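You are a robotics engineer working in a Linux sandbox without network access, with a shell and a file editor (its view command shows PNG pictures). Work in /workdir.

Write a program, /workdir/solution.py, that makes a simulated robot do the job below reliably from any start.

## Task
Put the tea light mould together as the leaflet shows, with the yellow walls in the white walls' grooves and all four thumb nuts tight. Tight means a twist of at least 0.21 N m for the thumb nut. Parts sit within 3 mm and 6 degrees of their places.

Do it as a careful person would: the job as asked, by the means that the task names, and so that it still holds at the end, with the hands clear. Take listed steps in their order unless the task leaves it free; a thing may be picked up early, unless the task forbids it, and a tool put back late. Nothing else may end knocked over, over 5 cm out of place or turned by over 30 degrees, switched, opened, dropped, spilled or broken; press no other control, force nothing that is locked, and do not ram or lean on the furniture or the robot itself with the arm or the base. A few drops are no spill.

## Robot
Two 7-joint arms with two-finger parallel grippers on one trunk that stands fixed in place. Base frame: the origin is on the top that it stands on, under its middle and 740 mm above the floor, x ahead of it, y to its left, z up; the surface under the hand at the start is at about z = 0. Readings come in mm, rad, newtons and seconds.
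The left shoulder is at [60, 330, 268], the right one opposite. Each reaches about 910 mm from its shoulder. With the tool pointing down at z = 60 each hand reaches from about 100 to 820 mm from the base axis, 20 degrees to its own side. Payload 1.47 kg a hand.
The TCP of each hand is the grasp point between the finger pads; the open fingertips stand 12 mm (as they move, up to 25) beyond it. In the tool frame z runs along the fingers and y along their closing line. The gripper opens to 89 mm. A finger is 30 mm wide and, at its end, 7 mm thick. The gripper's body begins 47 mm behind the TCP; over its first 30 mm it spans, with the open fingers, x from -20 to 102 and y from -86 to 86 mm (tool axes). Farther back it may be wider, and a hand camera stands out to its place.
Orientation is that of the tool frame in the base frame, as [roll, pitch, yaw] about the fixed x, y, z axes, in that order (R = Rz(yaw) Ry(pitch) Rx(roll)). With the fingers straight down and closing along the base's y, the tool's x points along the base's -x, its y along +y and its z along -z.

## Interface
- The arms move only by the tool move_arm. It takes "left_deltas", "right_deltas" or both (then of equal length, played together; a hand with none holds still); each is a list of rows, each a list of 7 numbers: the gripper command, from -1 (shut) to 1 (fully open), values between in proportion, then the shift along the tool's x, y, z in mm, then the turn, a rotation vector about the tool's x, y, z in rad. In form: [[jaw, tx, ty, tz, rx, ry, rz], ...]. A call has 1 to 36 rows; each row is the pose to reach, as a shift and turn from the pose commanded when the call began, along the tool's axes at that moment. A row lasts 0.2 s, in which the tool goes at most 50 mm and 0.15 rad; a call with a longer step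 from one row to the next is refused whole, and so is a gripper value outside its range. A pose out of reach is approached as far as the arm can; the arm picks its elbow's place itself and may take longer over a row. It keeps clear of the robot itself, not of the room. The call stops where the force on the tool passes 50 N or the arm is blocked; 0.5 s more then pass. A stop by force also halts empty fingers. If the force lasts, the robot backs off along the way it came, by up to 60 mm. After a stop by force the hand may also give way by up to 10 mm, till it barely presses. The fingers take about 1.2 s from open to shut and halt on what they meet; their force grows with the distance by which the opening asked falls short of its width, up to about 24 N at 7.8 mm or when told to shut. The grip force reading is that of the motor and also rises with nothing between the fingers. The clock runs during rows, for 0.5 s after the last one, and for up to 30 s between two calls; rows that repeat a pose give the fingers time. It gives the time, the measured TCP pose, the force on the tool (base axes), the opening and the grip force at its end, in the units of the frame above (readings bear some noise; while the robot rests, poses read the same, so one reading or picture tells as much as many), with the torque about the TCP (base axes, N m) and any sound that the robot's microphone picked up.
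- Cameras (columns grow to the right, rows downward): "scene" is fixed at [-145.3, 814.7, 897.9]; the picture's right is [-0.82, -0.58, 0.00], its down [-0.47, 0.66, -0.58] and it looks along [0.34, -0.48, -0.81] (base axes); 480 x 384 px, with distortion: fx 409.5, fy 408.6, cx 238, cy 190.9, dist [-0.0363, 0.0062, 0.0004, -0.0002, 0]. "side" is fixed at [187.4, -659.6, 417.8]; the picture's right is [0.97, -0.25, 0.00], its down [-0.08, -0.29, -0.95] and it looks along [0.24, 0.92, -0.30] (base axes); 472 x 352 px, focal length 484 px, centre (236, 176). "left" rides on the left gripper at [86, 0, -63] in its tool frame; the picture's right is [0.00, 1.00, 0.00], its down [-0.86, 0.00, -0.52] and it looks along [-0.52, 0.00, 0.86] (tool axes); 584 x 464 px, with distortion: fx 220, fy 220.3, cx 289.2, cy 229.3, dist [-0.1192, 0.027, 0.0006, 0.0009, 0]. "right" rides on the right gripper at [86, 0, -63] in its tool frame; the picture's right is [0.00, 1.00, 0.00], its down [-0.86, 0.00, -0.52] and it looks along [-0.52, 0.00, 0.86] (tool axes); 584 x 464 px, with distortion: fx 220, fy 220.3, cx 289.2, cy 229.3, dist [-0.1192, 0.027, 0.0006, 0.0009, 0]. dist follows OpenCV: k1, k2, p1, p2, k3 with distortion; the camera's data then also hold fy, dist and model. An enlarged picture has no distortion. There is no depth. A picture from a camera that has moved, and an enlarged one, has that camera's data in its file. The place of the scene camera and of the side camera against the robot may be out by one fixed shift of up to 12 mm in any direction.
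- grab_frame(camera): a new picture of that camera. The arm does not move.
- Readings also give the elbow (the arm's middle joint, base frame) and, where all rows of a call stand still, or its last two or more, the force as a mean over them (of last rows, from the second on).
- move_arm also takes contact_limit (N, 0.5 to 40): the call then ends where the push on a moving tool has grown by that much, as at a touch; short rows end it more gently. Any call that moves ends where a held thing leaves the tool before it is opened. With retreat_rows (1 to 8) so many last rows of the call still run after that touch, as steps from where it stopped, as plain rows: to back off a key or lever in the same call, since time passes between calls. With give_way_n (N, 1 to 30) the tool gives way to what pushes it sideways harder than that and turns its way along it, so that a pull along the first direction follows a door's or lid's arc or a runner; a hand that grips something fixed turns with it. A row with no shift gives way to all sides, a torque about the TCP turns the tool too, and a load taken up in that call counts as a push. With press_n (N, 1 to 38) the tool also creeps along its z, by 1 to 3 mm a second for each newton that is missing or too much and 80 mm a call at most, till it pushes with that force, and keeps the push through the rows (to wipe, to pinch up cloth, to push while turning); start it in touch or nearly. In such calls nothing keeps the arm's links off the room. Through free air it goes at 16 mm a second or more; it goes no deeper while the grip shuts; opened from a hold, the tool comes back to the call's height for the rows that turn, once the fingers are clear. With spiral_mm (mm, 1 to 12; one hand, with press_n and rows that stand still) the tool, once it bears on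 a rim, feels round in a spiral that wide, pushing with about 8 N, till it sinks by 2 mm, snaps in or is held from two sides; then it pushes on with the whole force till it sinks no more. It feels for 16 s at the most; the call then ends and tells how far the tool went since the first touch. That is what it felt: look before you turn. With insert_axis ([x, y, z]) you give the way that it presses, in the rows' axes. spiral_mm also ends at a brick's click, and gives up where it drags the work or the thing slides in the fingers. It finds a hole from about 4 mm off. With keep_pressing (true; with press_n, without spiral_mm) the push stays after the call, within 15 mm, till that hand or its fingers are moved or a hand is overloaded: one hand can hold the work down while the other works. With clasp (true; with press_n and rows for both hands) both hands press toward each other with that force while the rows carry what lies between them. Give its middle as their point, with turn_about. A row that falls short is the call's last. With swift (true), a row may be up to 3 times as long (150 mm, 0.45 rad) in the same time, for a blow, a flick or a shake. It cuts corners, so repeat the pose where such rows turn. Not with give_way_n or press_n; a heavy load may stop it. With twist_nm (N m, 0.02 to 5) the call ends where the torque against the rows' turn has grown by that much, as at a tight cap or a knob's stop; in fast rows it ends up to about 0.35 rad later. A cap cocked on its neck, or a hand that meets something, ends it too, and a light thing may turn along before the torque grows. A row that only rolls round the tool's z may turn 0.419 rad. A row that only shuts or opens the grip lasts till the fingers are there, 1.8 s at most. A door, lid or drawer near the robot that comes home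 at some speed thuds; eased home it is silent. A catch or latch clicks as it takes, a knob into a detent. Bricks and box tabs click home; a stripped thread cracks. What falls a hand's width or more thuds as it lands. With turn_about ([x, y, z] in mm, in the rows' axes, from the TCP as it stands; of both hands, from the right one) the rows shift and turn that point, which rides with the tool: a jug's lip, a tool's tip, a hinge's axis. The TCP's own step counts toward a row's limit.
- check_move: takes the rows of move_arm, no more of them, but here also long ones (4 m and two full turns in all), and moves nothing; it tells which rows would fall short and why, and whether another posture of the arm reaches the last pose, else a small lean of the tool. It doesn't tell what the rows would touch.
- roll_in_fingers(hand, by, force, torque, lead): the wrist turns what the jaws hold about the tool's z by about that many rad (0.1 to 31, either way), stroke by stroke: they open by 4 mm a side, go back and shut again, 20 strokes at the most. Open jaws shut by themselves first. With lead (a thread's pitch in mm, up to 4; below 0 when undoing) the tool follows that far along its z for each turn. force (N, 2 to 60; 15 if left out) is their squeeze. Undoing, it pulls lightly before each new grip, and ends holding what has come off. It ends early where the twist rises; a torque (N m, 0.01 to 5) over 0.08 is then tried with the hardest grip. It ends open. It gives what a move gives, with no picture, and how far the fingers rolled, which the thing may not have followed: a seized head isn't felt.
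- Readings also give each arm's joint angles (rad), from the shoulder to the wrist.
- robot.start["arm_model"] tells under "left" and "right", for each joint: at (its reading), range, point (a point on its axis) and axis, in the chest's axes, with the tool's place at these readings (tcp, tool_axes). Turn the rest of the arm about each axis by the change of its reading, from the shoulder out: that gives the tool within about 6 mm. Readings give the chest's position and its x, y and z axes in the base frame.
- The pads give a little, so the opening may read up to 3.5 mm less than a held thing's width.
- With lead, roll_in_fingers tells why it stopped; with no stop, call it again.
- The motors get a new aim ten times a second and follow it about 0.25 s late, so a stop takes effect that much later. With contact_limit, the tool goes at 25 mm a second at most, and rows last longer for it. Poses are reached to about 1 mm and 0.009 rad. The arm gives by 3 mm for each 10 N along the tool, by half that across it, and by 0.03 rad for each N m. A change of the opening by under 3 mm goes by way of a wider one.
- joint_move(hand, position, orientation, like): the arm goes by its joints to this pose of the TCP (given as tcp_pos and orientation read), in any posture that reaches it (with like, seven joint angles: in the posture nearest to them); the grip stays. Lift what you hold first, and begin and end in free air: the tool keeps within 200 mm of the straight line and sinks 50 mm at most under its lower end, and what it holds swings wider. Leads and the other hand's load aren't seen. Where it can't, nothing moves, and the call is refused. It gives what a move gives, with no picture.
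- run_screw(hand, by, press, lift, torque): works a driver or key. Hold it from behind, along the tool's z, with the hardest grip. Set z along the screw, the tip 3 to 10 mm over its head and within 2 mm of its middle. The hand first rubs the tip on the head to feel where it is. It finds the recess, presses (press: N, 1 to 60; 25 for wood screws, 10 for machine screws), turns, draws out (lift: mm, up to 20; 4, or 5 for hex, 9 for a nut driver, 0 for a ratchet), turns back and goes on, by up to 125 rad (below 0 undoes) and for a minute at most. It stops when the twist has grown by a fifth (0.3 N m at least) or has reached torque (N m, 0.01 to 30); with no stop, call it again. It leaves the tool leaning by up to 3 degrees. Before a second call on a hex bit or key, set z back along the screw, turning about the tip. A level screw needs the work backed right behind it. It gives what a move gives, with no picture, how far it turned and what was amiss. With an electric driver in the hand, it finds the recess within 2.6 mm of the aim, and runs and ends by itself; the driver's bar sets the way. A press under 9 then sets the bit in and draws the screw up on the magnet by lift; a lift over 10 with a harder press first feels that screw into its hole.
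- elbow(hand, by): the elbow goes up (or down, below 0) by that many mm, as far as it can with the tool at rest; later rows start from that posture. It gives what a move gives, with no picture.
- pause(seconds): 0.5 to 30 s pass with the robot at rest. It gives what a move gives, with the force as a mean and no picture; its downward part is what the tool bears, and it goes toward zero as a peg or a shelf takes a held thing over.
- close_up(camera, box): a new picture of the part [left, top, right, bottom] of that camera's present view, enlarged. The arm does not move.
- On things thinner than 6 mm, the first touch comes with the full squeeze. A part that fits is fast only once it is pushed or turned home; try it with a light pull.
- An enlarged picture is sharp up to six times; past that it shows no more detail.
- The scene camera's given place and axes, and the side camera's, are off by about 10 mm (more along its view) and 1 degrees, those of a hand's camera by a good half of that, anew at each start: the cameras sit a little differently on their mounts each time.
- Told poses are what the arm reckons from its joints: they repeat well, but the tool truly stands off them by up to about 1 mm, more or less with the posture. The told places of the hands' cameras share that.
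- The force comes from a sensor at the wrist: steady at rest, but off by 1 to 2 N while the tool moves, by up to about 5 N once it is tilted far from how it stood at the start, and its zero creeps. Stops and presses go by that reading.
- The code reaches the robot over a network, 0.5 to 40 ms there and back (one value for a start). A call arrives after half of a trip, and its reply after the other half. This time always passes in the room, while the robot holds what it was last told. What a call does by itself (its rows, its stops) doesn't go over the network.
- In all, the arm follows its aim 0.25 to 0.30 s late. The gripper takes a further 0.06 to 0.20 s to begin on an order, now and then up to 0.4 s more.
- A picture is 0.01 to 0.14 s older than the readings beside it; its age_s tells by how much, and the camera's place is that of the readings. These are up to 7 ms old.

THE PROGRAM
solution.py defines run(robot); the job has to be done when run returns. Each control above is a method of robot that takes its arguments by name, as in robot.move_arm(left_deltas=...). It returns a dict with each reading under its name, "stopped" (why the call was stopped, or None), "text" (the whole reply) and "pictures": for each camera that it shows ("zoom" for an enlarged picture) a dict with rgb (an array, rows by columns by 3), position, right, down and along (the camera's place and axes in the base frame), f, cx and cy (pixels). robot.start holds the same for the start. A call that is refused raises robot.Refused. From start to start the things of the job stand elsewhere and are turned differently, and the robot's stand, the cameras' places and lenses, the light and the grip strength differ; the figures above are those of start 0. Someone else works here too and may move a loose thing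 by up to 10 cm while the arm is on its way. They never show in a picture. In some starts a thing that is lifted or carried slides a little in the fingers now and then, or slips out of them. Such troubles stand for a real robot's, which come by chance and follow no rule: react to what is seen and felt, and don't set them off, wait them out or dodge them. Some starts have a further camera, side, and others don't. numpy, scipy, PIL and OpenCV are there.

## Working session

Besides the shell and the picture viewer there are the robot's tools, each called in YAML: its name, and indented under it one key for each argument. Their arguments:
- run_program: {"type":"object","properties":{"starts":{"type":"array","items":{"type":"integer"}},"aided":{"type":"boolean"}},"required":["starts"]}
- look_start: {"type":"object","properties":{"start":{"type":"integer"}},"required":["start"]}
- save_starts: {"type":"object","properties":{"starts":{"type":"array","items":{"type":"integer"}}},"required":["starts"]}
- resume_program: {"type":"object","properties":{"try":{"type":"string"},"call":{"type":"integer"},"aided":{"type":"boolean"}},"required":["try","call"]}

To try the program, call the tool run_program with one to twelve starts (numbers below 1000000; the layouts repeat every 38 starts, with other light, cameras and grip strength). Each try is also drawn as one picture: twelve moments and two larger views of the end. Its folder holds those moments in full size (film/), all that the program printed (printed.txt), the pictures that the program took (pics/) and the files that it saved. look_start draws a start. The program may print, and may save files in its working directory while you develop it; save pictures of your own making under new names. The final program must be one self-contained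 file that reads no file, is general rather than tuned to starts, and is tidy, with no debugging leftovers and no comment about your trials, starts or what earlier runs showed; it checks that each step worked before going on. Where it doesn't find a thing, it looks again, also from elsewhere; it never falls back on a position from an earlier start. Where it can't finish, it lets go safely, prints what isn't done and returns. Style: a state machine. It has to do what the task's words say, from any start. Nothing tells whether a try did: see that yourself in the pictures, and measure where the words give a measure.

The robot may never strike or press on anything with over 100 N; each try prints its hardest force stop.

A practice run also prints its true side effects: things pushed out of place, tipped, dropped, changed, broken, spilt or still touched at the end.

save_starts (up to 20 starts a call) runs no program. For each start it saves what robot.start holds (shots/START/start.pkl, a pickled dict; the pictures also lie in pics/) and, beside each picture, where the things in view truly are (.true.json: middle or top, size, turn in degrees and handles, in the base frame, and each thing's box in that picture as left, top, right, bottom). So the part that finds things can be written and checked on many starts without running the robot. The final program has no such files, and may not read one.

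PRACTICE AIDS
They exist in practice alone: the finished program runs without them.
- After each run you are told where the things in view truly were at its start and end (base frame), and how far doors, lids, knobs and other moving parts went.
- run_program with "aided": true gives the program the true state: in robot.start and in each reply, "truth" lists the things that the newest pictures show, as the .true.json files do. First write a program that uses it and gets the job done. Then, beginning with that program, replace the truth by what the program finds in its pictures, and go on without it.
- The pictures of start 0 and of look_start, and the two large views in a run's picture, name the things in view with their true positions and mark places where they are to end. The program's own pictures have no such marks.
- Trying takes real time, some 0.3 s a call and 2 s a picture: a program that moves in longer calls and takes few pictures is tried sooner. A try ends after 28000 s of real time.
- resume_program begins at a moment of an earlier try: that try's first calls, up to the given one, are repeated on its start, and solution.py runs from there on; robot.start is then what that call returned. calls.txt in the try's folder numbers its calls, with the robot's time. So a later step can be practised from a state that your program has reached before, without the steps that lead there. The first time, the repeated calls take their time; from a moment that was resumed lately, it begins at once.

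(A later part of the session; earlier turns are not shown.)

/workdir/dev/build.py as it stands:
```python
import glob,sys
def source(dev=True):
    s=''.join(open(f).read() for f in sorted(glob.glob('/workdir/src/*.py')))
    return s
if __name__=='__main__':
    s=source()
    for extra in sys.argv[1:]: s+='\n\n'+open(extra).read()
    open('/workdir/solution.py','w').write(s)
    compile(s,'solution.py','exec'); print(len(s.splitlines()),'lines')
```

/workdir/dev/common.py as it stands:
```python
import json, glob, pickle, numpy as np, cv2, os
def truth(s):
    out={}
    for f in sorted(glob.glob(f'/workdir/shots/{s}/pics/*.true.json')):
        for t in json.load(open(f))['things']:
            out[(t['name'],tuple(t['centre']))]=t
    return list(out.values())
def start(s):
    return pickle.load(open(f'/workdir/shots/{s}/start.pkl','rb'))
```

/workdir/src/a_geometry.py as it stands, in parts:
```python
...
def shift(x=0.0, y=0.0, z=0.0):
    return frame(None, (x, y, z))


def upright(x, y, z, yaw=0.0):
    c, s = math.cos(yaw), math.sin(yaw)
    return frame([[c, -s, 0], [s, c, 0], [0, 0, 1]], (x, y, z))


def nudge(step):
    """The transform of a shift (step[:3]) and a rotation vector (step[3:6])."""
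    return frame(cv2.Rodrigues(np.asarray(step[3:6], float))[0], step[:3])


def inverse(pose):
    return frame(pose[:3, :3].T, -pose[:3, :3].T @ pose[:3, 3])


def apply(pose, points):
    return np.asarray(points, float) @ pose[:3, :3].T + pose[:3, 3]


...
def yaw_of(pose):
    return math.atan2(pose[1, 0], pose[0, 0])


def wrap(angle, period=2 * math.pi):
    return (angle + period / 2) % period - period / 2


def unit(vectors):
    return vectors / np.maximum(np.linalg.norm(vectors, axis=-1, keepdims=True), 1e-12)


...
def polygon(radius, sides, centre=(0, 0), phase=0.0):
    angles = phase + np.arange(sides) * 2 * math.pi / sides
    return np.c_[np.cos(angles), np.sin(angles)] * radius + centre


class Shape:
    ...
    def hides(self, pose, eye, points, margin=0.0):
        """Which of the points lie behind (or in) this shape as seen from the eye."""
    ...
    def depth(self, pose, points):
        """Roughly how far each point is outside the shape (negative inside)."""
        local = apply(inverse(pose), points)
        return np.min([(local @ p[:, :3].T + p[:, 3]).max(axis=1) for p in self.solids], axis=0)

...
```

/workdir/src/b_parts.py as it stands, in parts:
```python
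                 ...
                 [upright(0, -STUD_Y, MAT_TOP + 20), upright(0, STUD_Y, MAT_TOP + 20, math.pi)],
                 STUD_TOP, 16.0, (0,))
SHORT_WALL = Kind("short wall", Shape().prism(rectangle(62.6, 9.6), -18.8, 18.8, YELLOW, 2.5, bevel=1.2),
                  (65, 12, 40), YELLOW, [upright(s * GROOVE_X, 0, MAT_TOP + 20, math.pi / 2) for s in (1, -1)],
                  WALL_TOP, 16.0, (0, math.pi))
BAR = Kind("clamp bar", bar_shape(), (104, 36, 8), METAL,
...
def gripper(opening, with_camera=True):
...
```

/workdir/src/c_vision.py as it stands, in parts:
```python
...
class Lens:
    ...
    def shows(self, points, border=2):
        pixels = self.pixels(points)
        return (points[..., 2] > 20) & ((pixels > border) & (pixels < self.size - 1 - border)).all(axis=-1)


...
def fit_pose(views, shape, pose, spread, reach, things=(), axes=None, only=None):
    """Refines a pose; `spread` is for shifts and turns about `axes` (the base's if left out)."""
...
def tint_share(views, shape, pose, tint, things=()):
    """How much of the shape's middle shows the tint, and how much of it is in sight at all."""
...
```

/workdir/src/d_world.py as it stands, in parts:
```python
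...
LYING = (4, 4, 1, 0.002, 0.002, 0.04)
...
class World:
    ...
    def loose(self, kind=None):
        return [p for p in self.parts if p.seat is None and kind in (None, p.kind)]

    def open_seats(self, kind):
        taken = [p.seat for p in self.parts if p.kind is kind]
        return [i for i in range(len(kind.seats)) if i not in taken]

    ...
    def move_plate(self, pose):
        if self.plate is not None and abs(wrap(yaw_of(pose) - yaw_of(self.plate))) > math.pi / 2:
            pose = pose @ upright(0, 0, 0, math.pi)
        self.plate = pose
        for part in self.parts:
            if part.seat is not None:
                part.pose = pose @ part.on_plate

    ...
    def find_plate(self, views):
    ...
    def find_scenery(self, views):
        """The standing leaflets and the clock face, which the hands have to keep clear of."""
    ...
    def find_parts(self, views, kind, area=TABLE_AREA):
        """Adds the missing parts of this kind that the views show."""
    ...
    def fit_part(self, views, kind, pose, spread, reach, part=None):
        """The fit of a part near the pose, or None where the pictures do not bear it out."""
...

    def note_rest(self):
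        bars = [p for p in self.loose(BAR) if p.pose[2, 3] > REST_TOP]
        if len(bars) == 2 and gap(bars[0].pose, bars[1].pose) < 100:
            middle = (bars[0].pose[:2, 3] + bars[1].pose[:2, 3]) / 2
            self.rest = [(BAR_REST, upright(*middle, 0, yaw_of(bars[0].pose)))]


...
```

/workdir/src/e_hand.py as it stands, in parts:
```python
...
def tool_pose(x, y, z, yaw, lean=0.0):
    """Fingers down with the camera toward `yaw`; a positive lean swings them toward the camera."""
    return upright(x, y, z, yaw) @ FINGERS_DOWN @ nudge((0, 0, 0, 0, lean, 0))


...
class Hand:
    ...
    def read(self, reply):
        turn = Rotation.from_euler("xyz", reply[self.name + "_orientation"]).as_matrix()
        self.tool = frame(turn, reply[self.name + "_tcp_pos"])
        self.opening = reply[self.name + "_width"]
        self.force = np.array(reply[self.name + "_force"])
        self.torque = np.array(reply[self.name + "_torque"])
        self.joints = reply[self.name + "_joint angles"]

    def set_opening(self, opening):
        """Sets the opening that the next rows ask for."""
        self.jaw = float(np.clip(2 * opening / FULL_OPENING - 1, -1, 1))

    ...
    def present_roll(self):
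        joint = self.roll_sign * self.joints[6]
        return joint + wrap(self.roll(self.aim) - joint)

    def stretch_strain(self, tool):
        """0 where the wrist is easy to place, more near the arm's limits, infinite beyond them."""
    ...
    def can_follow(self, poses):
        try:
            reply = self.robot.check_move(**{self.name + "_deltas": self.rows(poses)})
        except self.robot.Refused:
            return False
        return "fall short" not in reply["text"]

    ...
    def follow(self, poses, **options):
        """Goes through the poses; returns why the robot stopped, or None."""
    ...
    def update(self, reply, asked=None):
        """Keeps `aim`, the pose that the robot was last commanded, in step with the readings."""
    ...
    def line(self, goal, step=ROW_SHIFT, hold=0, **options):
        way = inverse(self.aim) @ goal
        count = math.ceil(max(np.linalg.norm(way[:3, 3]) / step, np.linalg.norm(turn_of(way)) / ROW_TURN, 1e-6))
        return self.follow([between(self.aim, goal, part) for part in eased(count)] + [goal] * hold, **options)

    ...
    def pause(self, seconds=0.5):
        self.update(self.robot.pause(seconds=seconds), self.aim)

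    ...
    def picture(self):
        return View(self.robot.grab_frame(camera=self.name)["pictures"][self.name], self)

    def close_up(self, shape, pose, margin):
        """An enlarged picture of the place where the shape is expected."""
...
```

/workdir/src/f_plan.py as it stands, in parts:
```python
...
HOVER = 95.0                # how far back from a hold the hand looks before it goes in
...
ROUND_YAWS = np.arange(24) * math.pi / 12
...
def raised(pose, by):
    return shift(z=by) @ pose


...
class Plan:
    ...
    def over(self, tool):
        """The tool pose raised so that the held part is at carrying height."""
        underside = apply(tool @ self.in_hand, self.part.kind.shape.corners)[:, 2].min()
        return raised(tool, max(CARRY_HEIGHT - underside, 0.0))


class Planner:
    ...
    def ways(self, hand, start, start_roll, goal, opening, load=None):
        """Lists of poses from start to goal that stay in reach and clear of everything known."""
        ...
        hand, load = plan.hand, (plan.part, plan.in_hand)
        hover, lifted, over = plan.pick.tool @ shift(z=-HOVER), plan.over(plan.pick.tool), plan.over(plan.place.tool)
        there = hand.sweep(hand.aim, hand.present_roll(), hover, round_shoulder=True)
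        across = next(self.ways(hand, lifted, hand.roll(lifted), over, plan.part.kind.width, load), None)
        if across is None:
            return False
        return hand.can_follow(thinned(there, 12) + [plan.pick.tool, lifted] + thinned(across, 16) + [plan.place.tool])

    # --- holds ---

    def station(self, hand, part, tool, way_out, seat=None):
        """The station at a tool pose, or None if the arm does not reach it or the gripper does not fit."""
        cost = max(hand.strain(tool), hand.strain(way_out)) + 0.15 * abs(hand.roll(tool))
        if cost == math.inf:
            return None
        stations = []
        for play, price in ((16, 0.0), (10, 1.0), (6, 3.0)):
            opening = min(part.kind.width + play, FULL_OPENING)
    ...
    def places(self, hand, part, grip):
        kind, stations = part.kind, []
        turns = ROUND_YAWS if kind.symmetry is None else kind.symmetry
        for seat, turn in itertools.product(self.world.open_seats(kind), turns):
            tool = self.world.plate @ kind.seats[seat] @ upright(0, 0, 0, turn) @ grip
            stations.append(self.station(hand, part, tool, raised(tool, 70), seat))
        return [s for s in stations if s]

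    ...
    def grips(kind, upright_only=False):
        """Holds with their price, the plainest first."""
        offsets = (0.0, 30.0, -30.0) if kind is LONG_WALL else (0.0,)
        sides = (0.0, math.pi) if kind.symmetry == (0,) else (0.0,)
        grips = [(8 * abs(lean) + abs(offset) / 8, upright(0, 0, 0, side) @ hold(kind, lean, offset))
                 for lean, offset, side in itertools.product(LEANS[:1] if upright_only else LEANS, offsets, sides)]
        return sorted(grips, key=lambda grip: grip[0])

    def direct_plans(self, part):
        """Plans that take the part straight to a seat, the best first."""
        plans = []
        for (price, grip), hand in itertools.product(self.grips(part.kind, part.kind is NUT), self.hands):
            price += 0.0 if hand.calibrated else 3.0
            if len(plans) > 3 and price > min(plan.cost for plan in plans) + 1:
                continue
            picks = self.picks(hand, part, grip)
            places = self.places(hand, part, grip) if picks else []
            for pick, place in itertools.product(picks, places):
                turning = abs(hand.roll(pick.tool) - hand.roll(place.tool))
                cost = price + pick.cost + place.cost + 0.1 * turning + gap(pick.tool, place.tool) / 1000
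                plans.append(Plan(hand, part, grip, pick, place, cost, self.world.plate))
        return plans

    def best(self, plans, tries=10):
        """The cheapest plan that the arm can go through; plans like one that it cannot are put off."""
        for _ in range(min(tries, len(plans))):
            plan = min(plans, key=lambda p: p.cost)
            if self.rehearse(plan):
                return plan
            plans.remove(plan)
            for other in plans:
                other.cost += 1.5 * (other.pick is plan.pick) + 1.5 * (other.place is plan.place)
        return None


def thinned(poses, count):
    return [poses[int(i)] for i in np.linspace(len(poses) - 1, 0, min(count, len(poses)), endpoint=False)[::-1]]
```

```bash
cd /workdir && sed -i 's/STUD_TOP, 16.0, (0,))/STUD_TOP, 21.0, (0,))/; s/WALL_TOP, 16.0, (0, math.pi))/WALL_TOP, 21.0, (0, math.pi))/' src/b_parts.py && sed -i 's/grips = \[(8 \* abs(lean) + abs(offset) \/ 8,/grips = [(7 * abs(lean) ** 0.5 + abs(offset) \/ 8,/' src/f_plan.py && export OMP_NUM_THREADS=1 OPENBLAS_NUM_THREADS=1 && (timeout 570 python3 dev/t_plan.py $(seq 0 2 37) > tmp/p0.txt & timeout 570 python3 dev/t_plan.py $(seq 1 2 37) > tmp/p1.txt; wait); cat tmp/p0.txt tmp/p1.txt | sort -n
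```

```text
0 l1 l6/-0.50 | l4 l5/-0.25 | l3 l3 | l3 l4 | l1 l2 l2 l5 | 18s
1 l1 l1 | l4 l4/-0.25 | l3 l3 | l3 l4 | l1 l3 r5 NONE:thumb nut[ 83. -50.] | 15s
2 l1 r4 | l3 l4 | r3 l3 | l3 l7 | r1 l1 l1 r2 | 25s
3 l1 l2 | l3 l4 | l3 r7 | l4 l4 | r2 l2 l2 l2 | 17s
4 l1 l6/-0.50 | l3 l3 | l3 l3 | l4 l4 | l1 l2 l2 l5 | 18s
5 l1 l3 | l3 l4 | l3 l10/-0.50 | l4 l4 | l1 l2 l2 NONE:thumb nut[118. 211.] | 12s
6 l1 l6/-0.50 | l3 l7/-0.25 | l3 l6 | l4 l6 | l1 l2 l2 r5 | 21s
7 l1 l1 | l3 l3 | l3 r6 | r3 r5 | r1 r1 l2 r2 | 17s
8 l1 l6/-0.50 | l4/-0.25 l6 | l3 l6 | l3 l4 | l1 l2 l2 l5 | 24s
9 l1 l1 | l3 l4/-0.25 | l3 l10/-0.50 | l4 l11/-0.50 | l2 l3 r5 r2 | 16s
10 l1 l1 | l3 l4/-0.25 | l3 l10/-0.50 | l3 l5 | l1 l1 l3 r5 | 18s
11 l1 l1 | l4/-0.25 l6 | l3 l4 | l3 l5 | l1 l1 l2 NONE:thumb nut[ 96. -14.] | 11s
12 l3 l4/-0.25 | l3 l6/0.50 | l3 l7/-0.25 | l8/-0.25 l9/-0.50 | l1 l2 l2 l11 | 15s
13 l1 l1 | l3 l8/0.75 | l3 l6 | l4 l6 | l1 l1 l1 l2 | 13s
14 l1 r4 | l3 l4/-0.25 | l3 l7/-0.25 | r4 r6 | l1 l2 l2 r2 | 19s
15 r4 r5/-0.25 | l3 l4 | l3 l3 | r3 r4 | r1 l2 l2 NONE:thumb nut[ 369. -354.] | 19s
16 l1 l6/-0.50 | l3 l3 | l7/-0.25 l7 | l4 r9 | l1 r1 r2 l2 | 25s
17 l1 l1 | l3 l6/-0.25 | l3 l7 | l3 l4 | l1 l2 l4 NONE:thumb nut[ 82. -43.] | 14s
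18 l1 l1 | l3 l3 | l3 l8/-0.50 | l3 l4 | l1 l1 l2 r5 | 11s
19 l1 r4 | l3 r4 | l3 l8/-0.50 | r3 l4 | r1 r1 r2 r5 | 19s
20 l1 r4 | l3 l3 | r3 r6 | l3 r7/-0.25 | l1 r1 l2 l7 | 20s
21 l1 l1 | l3 l5/-0.25 | l3 l3 | l3 l4 | l1 l1 l2 r6 | 11s
22 l1 l1 | l3 l3 | l3 l3 | l4 r7 | l1 l2 r2 NONE:thumb nut[ 146. -380.] | 10s
23 l1 l7/-0.50 | l3 l3 | l5 l8/-0.50 | l3 l6 | l1 r5 r2 NONE:thumb nut[98. 47.] | 17s
24 l1 l1 | l3 l11/-0.50 | l3 l3 | l3 l4 | l1 l2 l2 l2 | 12s
25 l1 l1 | l4 l5/-0.25 | l3 l3 | l4 r7 | r1 r2 r2 l2 | 14s
26 l1 l1 | l3 l7/0.25 | l4 r6 | r3 r4 | r2 r2 r2 l3 | 15s
27 l1 l4/-0.25 | l3 l5/-0.25 | l3 l8/-0.50 | l4 l10/-0.50 | l1 l2 r5 l8 | 16s
28 l1 l1 | l3 l4/-0.25 | l3 l3 | l3 l7 | l1 l1 r5 r2 | 14s
29 l1 l1 | l3 l4 | l3 l9/0.25 | l3 l4 | l1 l2 l2 l4 | 12s
30 l1 l1 | l3 l5 | l3 l3 | l3 l4 | l2 l4 l4 r5 | 15s
31 l1 l1 | l3 l3 | l3 l10/-0.50 | l6 r7 | l1 l1 r2 NONE:thumb nut[ 115. -221.] | 16s
32 r4 r8/-0.25 | r3 r3 | l3 l3 | l3 l4 | l1 l2 r2 NONE:thumb nut[ 318. -351.] | 22s
33 l1 l1 | l3 l3 | l6 l9/-0.50 | l3 l4 | l1 r5 r2 NONE:thumb nut[ 163. -305.] | 12s
34 l1 l2 | l3 l7/0.50 | l3 l8/-0.50 | l3 l4 | l1 l2 l2 l4 | 15s
35 l1 l1 | l3 l5 | l3 l3 | l3 l7 | l1 l1 l1 r5 | 18s
36 l1 l5/-0.25 | l3 l4/-0.25 | l3 l5 | l4 r6 | l1 r2 r2 r3 | 19s
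37 l1 r4 | l3 l3 | l3 l3 | r3 r4 | l2 r2 r2 NONE:thumb nut[  93. -216.] | 17s
```

```bash
cd /workdir && python3 - <<'E'
p='/workdir/src/f_plan.py'; s=open(p).read()
s=s.replace('''    def best(self, plans, tries=10):''','''    def free_spots(self, part):
        """Open places on the table where both hands work well, the best first."""
        kind, spots = part.kind, []
        ring = np.c_[polygon(kind.length / 2 + 10, 12), np.full(12, 10.0)]
        for x, y in itertools.product(range(180, 500, 30), range(-240, 560, 30)):
            tool = tool_pose(x, y, 30, 0)
            strain = sum(min(hand.stretch_strain(tool), 3.0) for hand in self.hands)
            room = min(shape.depth(pose, ring + (x, y, 0)).min() for shape, pose in self.world.things(part))
            if room > 5:
                spots.append((strain + max(0, 45 - room) / 8 + gap(tool, part.pose) / 800, x, y))
        return sorted(spots)

    def table_places(self, hand, part, grip, spots):
        stations = []
        for (price, x, y), turn in itertools.product(spots, ROUND_YAWS[::2]):
            tool = upright(x, y, part.kind.height / 2, turn) @ grip
            station = self.station(hand, part, tool, raised(tool, 70))
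            if station:
                station.cost += price
                stations.append(station)
        return stations

    def shunt_plans(self, part):
        """Plans that take the part to a better place on the table, to be gripped anew there."""
        plans, spots = [], self.free_spots(part)[:4]
        for (price, grip), hand in itertools.product(self.grips(part.kind), self.hands):
            price += 0.0 if hand.calibrated else 3.0
            if len(plans) > 3 and price > min(plan.cost for plan in plans):
                continue
            picks = self.picks(hand, part, grip)
            plans += self.combine(hand, part, grip, price, picks,
                                  self.table_places(hand, part, grip, spots) if picks else [])
        return plans

    def combine(self, hand, part, grip, price, picks, places):
        plans = []
        for pick, place in itertools.product(picks, places):
            turning = abs(hand.roll(pick.tool) - hand.roll(place.tool))
            cost = price + pick.cost + place.cost + 0.1 * turning + gap(pick.tool, place.tool) / 1000
            plans.append(Plan(hand, part, grip, pick, place, cost, self.world.plate))
        return plans

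    def best(self, plans, tries=10):''')
old=s[s.index("            places = self.places(hand, part, grip) if picks else []"):s.index("    def free_spots")]
s=s.replace(old,'''            plans += self.combine(hand, part, grip, price, picks, self.places(hand, part, grip) if picks else [])
        return plans

''')
open(p,'w').write(s)

p='/workdir/src/d_world.py'; s=open(p).read()
s=s.replace('''    def note_rest(self):''','''    def refresh(self, view):
        """Brings the loose parts near a view up to date; returns those that it shows clearly."""
        shown = []
        for part in self.loose():
            share, sight = tint_share([view], part.kind.shape, part.pose, part.kind.tint, self.things(part))
            if sight < 0.6 or gap(view.tool, part.pose) > 190:
                continue
            fit = self.fit_part([view], part.kind, part.pose, LYING, 9, part)
            if fit:
                part.pose = fit.pose
                shown.append(part)
            elif share < 0.45:
                self.parts.remove(part)
        known = list(self.parts)
        for kind in LEAFLET_ORDER:
            self.find_parts([view], kind, (view.tool[:2, 3] - 260, view.tool[:2, 3] + 260))
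        return shown + [part for part in self.parts if part not in known]

    def note_rest(self):''')
open(p,'w').write(s)
E
cat > src/g_job.py <<'E'


# ----------------------------------------------------------------------------
# The job, as a state machine: each state is a method that returns the next one
# ----------------------------------------------------------------------------

SURVEY_HEIGHT = 380.0
SURVEY_LINE = (560, 310, 60, -190)
PLATE_SPREAD = (3, 3, 0.7, 0.003, 0.003, 0.02)
HELD_SPREAD = (1.5, 0.5, 0.7, 0.006, 0.012, 0.008)      # in the tool's axes
SLID_SPREAD = (7, 1, 5, 0.015, 0.15, 0.015)
THREAD_PITCH = 1.0
MAX_SETBACKS = 25


class Setback(Exception):
    """A step that did not work out."""


class Job:
    def __init__(self, robot):
        self.robot = robot
        self.hands = [Hand(robot, name) for name in ("left", "right")]
        self.world = World(self.hands)
        self.planner = Planner(self.world, self.hands)
        self.plan = None
        self.holding = False
        self.surveys = 0
        self.setbacks = 0

    def run(self):
        state = self.survey
        while state is not None:
            try:
                state = state()
            except (Setback, self.robot.Refused) as setback:
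                print(f"Setback in {state.__name__}: {setback}")
                self.setbacks += 1
                state = self.recover if self.setbacks < MAX_SETBACKS else None

    # --- moving about ---

    def try_travel(self, hand, goal, load=None):
        for poses in self.planner.ways(hand, hand.aim, hand.present_roll(), goal, hand.opening, load):
            if hand.can_follow(thinned(poses, 24)):
                self.move(hand.follow(poses + [goal]))
                return np.linalg.norm(hand.tool[:3, 3] - goal[:3, 3]) < 6
        return False

    def travel(self, hand, goal, load=None):
        """Goes to the goal through free air: directly, or by way of the hand's easiest place."""
        if self.try_travel(hand, goal, load):
            return
        middle = tool_pose(340, 0.75 * hand.shoulder[1], 300, 0.0)
        if not (self.try_travel(hand, middle, load) and self.try_travel(hand, goal, load)):
            raise Setback("no clear way")

    @staticmethod
    def move(stopped):
        if stopped:
            raise Setback(f"the arm was stopped: {stopped}")

    def park(self, hand):
        goal = tool_pose(190, hand.side * 620, SURVEY_HEIGHT, hand.side * 1.1)
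        if gap(hand.aim, goal) > 20:
            if hand.aim[2, 3] < SURVEY_HEIGHT - 130:
                self.move(hand.line(raised(hand.aim, min(100, SURVEY_HEIGHT - 130 - hand.aim[2, 3]))))
            self.travel(hand, goal)

    def make_way_for(self, hand):
        for other in self.hands:
            if other is not hand:
                self.park(other)

    def calibrate(self, hand):
        """Finds how the hand's camera really sits, from pictures of the plate taken all round."""
        world, views = self.world, []
        for roll in (-2.1, -0.7, 0.7, 2.1)[::1 if hand.present_roll() < 0 else -1]:
            if any(self.try_travel(hand, tool) for tool in self.planner.viewpoints(hand, world.plate, roll)):
                hand.pause()
                views.append(hand.close_up(PLATE, world.plate, 25))
        things = world.things(PLATE)
        for reach, spread in ((16, 1.0), (3, 0.5)):
            mount, plate = hand.mount, world.plate
            fit = Fit(views, PLATE, lambda x, view: (view.tool @ mount @ nudge(x[:6]), plate @ nudge(x[6:])),
                      spread * np.array([4, 4, 4, 0.008, 0.008, 0.008, 5, 5, 0.1, 0.001, 0.001, 0.02]), reach, things)
            if len(views) < 2 or fit.support < 0.5:
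                raise Setback("the plate was not seen well enough to check the camera")
            hand.mount = mount @ nudge(fit.parameters[:6])
            world.move_plate(plate @ nudge(fit.parameters[6:]))
        hand.calibrated = True

    # --- states ---

    def survey(self):
        """Looks over the whole table from above."""
        world, hand = self.world, self.hands[0]
        if not self.surveys:
            for each in self.hands:
                self.move(each.line(raised(each.aim, SURVEY_HEIGHT - each.aim[2, 3])))
        self.surveys += 1
        self.make_way_for(hand)
        views = []
        for y in SURVEY_LINE[::1 if hand.aim[1, 3] > np.mean(SURVEY_LINE) else -1]:
            if self.try_travel(hand, tool_pose(300, y, SURVEY_HEIGHT, 0.0, 0.3)):
                hand.pause()
                views.append(hand.picture())
        if not world.scenery:
            world.find_scenery(views)
        if not world.find_plate(views):
            raise Setback("the plate was not found")
        if not hand.calibrated:
            self.calibrate(hand)
            world.find_scenery(views)
        world.parts = [part for part in world.parts if part.seat is not None]
        for kind in LEAFLET_ORDER:
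            world.find_parts(views, kind)
        world.note_rest()
        return self.choose

    def choose(self):
        """Picks the next part in the leaflet's order, and how to move it."""
        world, planner = self.world, self.planner
        kind = next((k for k in LEAFLET_ORDER if world.open_seats(k)), None)
        if kind is None:
            return self.finish
        if not world.loose(kind):
            raise Setback(f"no {kind.name} in sight")
        self.plan = planner.best([plan for part in world.loose(kind) for plan in planner.direct_plans(part)])
        self.plan = self.plan or planner.best([plan for part in world.loose(kind) for plan in planner.shunt_plans(part)])
        if self.plan is None:
            raise Setback(f"no {kind.name} within reach")
        return self.approach

    def approach(self):
        """Goes to just short of the part and looks whether it is still as planned."""
        plan, world = self.plan, self.world
        hand, part = plan.hand, plan.part
        self.make_way_for(hand)
        if not hand.calibrated:
            self.calibrate(hand)
        hand.set_opening(plan.pick.opening)
        expected = part.pose
        self.travel(hand, expected @ plan.on_part @ shift(z=-HOVER))
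        hand.pause()
        if part not in world.refresh(hand.picture()):
            if part in world.parts:
                world.parts.remove(part)
            raise Setback(f"the {part.kind.name} is not where it was")
        turned = abs(wrap(yaw_of(part.pose) - yaw_of(expected)))
        if gap(part.pose, expected) > 12 or turned > 0.2:
            return self.choose
        return self.grasp

    def grasp(self):
        plan = self.plan
        hand, part, kind = plan.hand, plan.part, plan.part.kind
        tool = upright(*part.pose[:2, 3], round(part.pose[2, 3] - kind.height / 2, -1) * 1.2 + kind.height / 2,
                       yaw_of(part.pose)) @ plan.on_part
        self.move(hand.line(tool @ shift(z=-45), step=25))
        self.move(hand.line(tool, step=5, contact_limit=6))
        hand.grip(0)
        if not kind.width - 5 < hand.opening < kind.width + 2.5:
            raise Setback(f"the fingers closed to {hand.opening:.0f} mm on the {kind.name}")
        self.holding = True
        offset = (inverse(hand.tool) @ tool)[:3, 3] * (1, 0, 1)
        plan.in_hand = shift(*offset) @ plan.in_hand
        self.move(hand.line(plan.over(hand.aim), step=20))
        return self.carry

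    def carry(self):
        plan, world = self.plan, self.world
        self.travel(plan.hand, plan.over(self.goal_tool()), (plan.part, plan.in_hand))
        return self.set_down if plan.place.seat is None else self.align

    def goal_tool(self, height=0.0):
        """The tool pose that has the held part at that height over its target."""
        return self.world.plate @ shift(z=height) @ self.plan.target @ inverse(self.plan.in_hand)

    def look_at_load(self):
        """Measures the plate and the held part in one picture."""
        plan, world = self.plan, self.world
        hand, part = plan.hand, plan.part
        hand.pause()
        view = hand.close_up(PLATE, world.plate, 10)
        part.pose = view.tool @ plan.in_hand
        things = world.things(part, PLATE)
        fits = [fit_pose([view], part.kind.shape, part.pose, spread, reach, things, view.tool)
                for spread, reach in ((HELD_SPREAD, 3), (SLID_SPREAD, 14))]
        fit = fits[1] if fits[1].score > 1.15 * fits[0].score else fits[0]
        if fit.support < 0.45:
            raise Setback(f"the {part.kind.name} is not seen in the fingers")
        part.pose = fit.pose
        plan.in_hand = inverse(view.tool) @ fit.pose
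        fit = fit_pose([view], PLATE, world.plate, PLATE_SPREAD, 6, world.things(PLATE))
        if fit.support < 0.45:
            raise Setback("the plate is not where it was")
        world.move_plate(fit.pose)

    def align(self):
        """Brings the held part to just over the studs, pin or grooves."""
        plan = self.plan
        kind = plan.part.kind
        height = kind.entry + 7 - (plan.target[2, 3] - kind.height / 2)
        self.look_at_load()
        self.move(plan.hand.line(plan.over(self.goal_tool())))
        self.move(plan.hand.line(self.goal_tool(height), step=15))
        self.look_at_load()
        self.move(plan.hand.line(self.goal_tool(height - 3)))
        return self.insert

    def height_over_seat(self):
        plan = self.plan
        return (inverse(self.world.plate) @ plan.hand.tool @ plan.in_hand)[2, 3] - plan.target[2, 3]

    def insert(self):
        plan = self.plan
        hand, kind = plan.hand, plan.part.kind
        top = self.height_over_seat()
        heights = np.r_[np.arange(top - 1.5, max(top - 9, 6), -1.5), np.arange(top - 9, 6, -4.0), np.arange(min(6, top - 1.5), -3, -1.5)]
        hand.follow([self.goal_tool(h) for h in heights], contact_limit=6)
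        if kind is NUT:
            return self.tighten
        if self.height_over_seat() > 2.5:
            raise Setback(f"the {kind.name} stands {self.height_over_seat():.1f} mm proud")
        return self.release

    def tighten(self):
        hand = self.plan.hand
        for _ in range(5):
            reply = self.robot.roll_in_fingers(hand=hand.name, by=31, torque=0.3, lead=THREAD_PITCH)
            hand.update(reply)
            if reply["stopped"]:
                break
        return self.release

    def set_down(self):
        plan = self.plan
        self.move(plan.hand.line(self.goal_tool(12), step=20))
        plan.hand.line(self.goal_tool(-3), step=2, contact_limit=4)
        return self.release

    def release(self):
        plan, world = self.plan, self.world
        hand, part = plan.hand, plan.part
        hand.grip(plan.place.opening)
        self.holding = False
        part.pose = world.plate @ plan.target
        part.seat, part.on_plate = plan.place.seat, plan.target
        self.move(hand.line(raised(hand.aim, 30), step=10))
        self.move(hand.line(raised(hand.aim, 135 - hand.aim[2, 3])))
        return self.choose

    def recover(self):
        return None

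    def finish(self):
        for hand in self.hands:
            self.park(hand)
        return None


def run(robot):
    Job(robot).run()
E
python3 - <<'E'
p='/workdir/src/f_plan.py'; s=open(p).read()
s=s.replace('''    # --- holds ---
''','''    def viewpoints(self, hand, plate, roll):
        """A few tool poses at that roll from which the camera has the plate in sight, the best first."""
        away = plate[:2, 3] - hand.shoulder[:2]
        bearing, distance = math.atan2(away[1], away[0]), np.linalg.norm(away)
        rim = apply(plate, np.c_[polygon(1.0, 12) * (125, 70), np.full(12, MAT_TOP)])
        options = []
        for back, lean in itertools.product((0, 60, -60, 130, -130, 220), (0.0, 0.35, -0.35)):
            spot = hand.shoulder[:2] + unit(away) * (distance - back)
            tool = tool_pose(*spot, 175, bearing + roll, lean)
            camera, fingers = tool @ hand.mount, gripper(round(hand.opening), False)
            seen = hand.lens.shows(apply(inverse(camera), rim), 15) & ~fingers.hides(tool, camera[:3, 3], rim, 3)
            if hand.strain(tool) < 4 and seen.mean() > 0.5 and self.room(tool, hand.opening, enough=25) >= 25:
                options.append((hand.strain(tool) + abs(back) / 100 + 2 * abs(lean) - 6 * seen.mean(), tool))
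        return [tool for _, tool in sorted(options, key=lambda option: option[0])[:3]]

    # --- holds ---
''')
open(p,'w').write(s)
E
cat > dev/rec.py <<'E'
# ---- development recorder (not part of the final program) ----
import pickle as _pk, time as _tm, traceback as _tb
class _Rec:
    def __init__(s,robot):
        s._r=robot; s.start=robot.start; s.Refused=robot.Refused; s._f=open('rec.pkl','wb'); s._dump(('start',{},robot.start)); s.n=0
    def _dump(s,item):
        name,kw,rep=item
        if isinstance(rep,dict) and rep.get('pictures'):
            rep=dict(rep,pictures={k:dict(p,rgb=cv2.imencode('.png',p['rgb'])[1]) for k,p in rep['pictures'].items()})
        _pk.dump((name,kw,rep),s._f); s._f.flush()
    def __getattr__(s,name):
        def call(**kw):
            s.n+=1
            try: rep=getattr(s._r,name)(**kw)
            except s.Refused as e:
                s._dump((name,kw,str(e))); raise
            s._dump((name,kw,rep)); return rep
        return call
_run=run
def run(robot):
    try: _run(_Rec(robot))
    except Exception: print(_tb.format_exc()[-900:])
E
python3 dev/build.py dev/rec.py
```

```text
1484 lines
```

run_program:
  starts: [0,3,20]
  aided: true

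```text
start 0: the program ran to its end; ended at 73 s after 46 calls; force stops 0; side effects: none; picture: runs/009_start0/film.png
truly, at the start (base frame, mm): mould plate middle [316.0, 296.0, 39.0], turned 85.0 degrees; mould core middle [572.0, 6.0, 10.0], turned -128.0 degrees; long mould wall middle [464.0, 624.0, 20.0], turned 5.0 degrees; short mould wall middle [337.0, 494.0, 20.0], turned -4.0 degrees; clamp bar middle [299.0, 57.0, 16.0], turned -105.0 degrees; mould core middle [186.0, 256.0, 10.0], turned 50.0 degrees; long mould wall middle [173.0, 600.0, 20.0], turned 166.0 degrees; short mould wall middle [451.0, 336.0, 20.0], turned 40.0 degrees; clamp bar middle [280.0, -14.0, 16.0], turned -105.0 degrees; thumb nut middle [127.0, 102.0, 8.0], turned 21.0 degrees; thumb nut middle [446.0, 204.0, 8.0], turned -61.0 degrees; thumb nut middle [423.0, 112.0, 8.0], turned -117.0 degrees; thumb nut middle [597.0, -65.0, 8.0], turned 78.0 degrees; clamp bar rest middle [289.0, 22.0, 6.0], turned -105.0 degrees; resin clock face middle [336.0, -250.0, 46.0], turned -65.0 degrees; mould leaflet middle [598.0, 304.0, 133.0], turned -90.0 degrees
truly, at the end (base frame, mm): mould plate middle [316.0, 296.0, 39.0], turned 85.0 degrees; mould core middle [495.0, 55.0, 10.0], turned -127.0 degrees; long mould wall middle [464.0, 624.0, 20.0], turned 5.0 degrees; short mould wall middle [337.0, 494.0, 20.0], turned -4.0 degrees; clamp bar middle [299.0, 57.0, 16.0], turned -105.0 degrees; mould core middle [186.0, 256.0, 10.0], turned 50.0 degrees; long mould wall middle [173.0, 600.0, 20.0], turned 166.0 degrees; short mould wall middle [451.0, 336.0, 20.0], turned 40.0 degrees; clamp bar middle [280.0, -14.0, 16.0], turned -105.0 degrees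; thumb nut middle [127.0, 102.0, 8.0], turned 21.0 degrees; thumb nut middle [446.0, 204.0, 8.0], turned -61.0 degrees; thumb nut middle [423.0, 112.0, 8.0], turned -117.0 degrees; thumb nut middle [597.0, -65.0, 8.0], turned 78.0 degrees; clamp bar rest middle [289.0, 22.0, 6.0], turned -105.0 degrees; mould leaflet middle [598.0, 304.0, 133.0], turned -90.0 degrees; clock face block middle [336.0, -250.0, 20.0], turned -90.0 degrees
Setback in grasp: the fingers closed to 0 mm on the mould core

start 3: the program ran to its end; ended at 165 s after 121 calls; force stops 0; side effects: mould side is still touched; picture: runs/009_start3/film.png
truly, at the start (base frame, mm): mould plate middle [358.0, 232.0, 39.0], turned 31.0 degrees; mould core middle [311.0, -163.0, 10.0], turned 166.0 degrees; long mould wall middle [263.0, 477.0, 20.0], turned 20.0 degrees; short mould wall middle [139.0, 198.0, 20.0], turned 90.0 degrees; clamp bar middle [280.0, -20.0, 16.0], turned -89.0 degrees; mould core middle [47.0, 99.0, 10.0], turned -25.0 degrees; long mould wall middle [358.0, 388.0, 20.0], turned 3.0 degrees; short mould wall middle [545.0, 461.0, 20.0], turned -105.0 degrees; clamp bar middle [282.0, -94.0, 16.0], turned -89.0 degrees; thumb nut middle [465.0, -109.0, 8.0], turned -97.0 degrees; thumb nut middle [433.0, 33.0, 8.0], turned 158.0 degrees; thumb nut middle [445.0, -40.0, 8.0], turned 167.0 degrees; thumb nut middle [390.0, -110.0, 8.0], turned -158.0 degrees; clamp bar rest middle [281.0, -57.0, 6.0], turned -89.0 degrees; mould leaflet middle [622.0, 158.0, 133.0], turned -87.0 degrees
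truly, at the end (base frame, mm): mould plate middle [358.0, 232.0, 39.0], turned 31.0 degrees; mould core middle [329.0, 214.0, 30.0], turned -164.0 degrees; long mould wall middle [338.0, 263.0, 40.0], turned -149.0 degrees; short mould wall middle [139.0, 198.0, 20.0], turned 90.0 degrees; clamp bar middle [280.0, -20.0, 16.0], turned -89.0 degrees; mould core middle [387.0, 250.0, 30.0], turned -70.0 degrees; long mould wall middle [378.0, 199.0, 40.0], turned 32.0 degrees; short mould wall middle [545.0, 461.0, 20.0], turned -105.0 degrees; clamp bar middle [282.0, -94.0, 16.0], turned -89.0 degrees; thumb nut middle [465.0, -109.0, 8.0], turned -97.0 degrees; thumb nut middle [433.0, 33.0, 8.0], turned 158.0 degrees; thumb nut middle [445.0, -40.0, 8.0], turned 167.0 degrees; thumb nut middle [390.0, -110.0, 8.0], turned -158.0 degrees; mould leaflet middle [622.0, 158.0, 133.0], turned -87.0 degrees; clamp bar rest middle [281.0, -57.0, 6.0], turned -89.0 degrees; stud holder middle [346.0, -783.0, 6.0], turned -90.0 degrees
Setback in insert: the long wall stands 4.0 mm proud

start 20: the program ran to its end; ended at 166 s after 129 calls; force stops 0; side effects: mould side is still touched; picture: runs/009_start20/film.png
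truly, at the start (base frame, mm): mould plate middle [265.0, -4.0, 39.0], turned -90.0 degrees; mould core middle [362.0, -287.0, 10.0], turned 24.0 degrees; long mould wall middle [304.0, 171.0, 20.0], turned -177.0 degrees; short mould wall middle [413.0, 87.0, 20.0], turned -180.0 degrees; clamp bar middle [256.0, -259.0, 16.0], turned -89.0 degrees; mould core middle [130.0, 31.0, 10.0], turned 172.0 degrees; long mould wall middle [288.0, 242.0, 20.0], turned 3.0 degrees; short mould wall middle [144.0, 208.0, 20.0], turned -171.0 degrees; clamp bar middle [258.0, -333.0, 16.0], turned -89.0 degrees; thumb nut middle [227.0, -183.0, 8.0], turned -163.0 degrees; thumb nut middle [411.0, -63.0, 8.0], turned -112.0 degrees; thumb nut middle [40.0, -191.0, 8.0], turned 178.0 degrees; thumb nut middle [143.0, -201.0, 8.0], turned -112.0 degrees; mould leaflet middle [580.0, 15.0, 133.0], turned -90.0 degrees; clamp bar rest middle [257.0, -296.0, 6.0], turned -89.0 degrees; resin clock face middle [286.0, -500.0, 46.0], turned -65.0 degrees
truly, at the end (base frame, mm): mould plate middle [265.0, -3.0, 39.0], turned -89.0 degrees; mould core middle [265.0, -37.0, 30.0], turned 25.0 degrees; long mould wall middle [304.0, -4.0, 90.0], turned 90.0 degrees; short mould wall middle [413.0, 87.0, 20.0], turned -180.0 degrees; clamp bar middle [256.0, -259.0, 16.0], turned -89.0 degrees; mould core middle [265.0, 31.0, 30.0], turned 143.0 degrees; long mould wall middle [227.0, -4.0, 40.0], turned -90.0 degrees; short mould wall middle [144.0, 208.0, 20.0], turned -171.0 degrees; clamp bar middle [258.0, -333.0, 16.0], turned -89.0 degrees; thumb nut middle [227.0, -183.0, 8.0], turned -163.0 degrees; thumb nut middle [411.0, -63.0, 8.0], turned -112.0 degrees; thumb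 nut middle [40.0, -191.0, 8.0], turned 178.0 degrees; thumb nut middle [143.0, -201.0, 8.0], turned -112.0 degrees; mould leaflet middle [580.0, 15.0, 133.0], turned -90.0 degrees; clamp bar rest middle [257.0, -296.0, 6.0], turned -89.0 degrees; resin clock face middle [286.0, -500.0, 46.0], turned -65.0 degrees
Setback in insert: the long wall stands 50.9 mm proud
```

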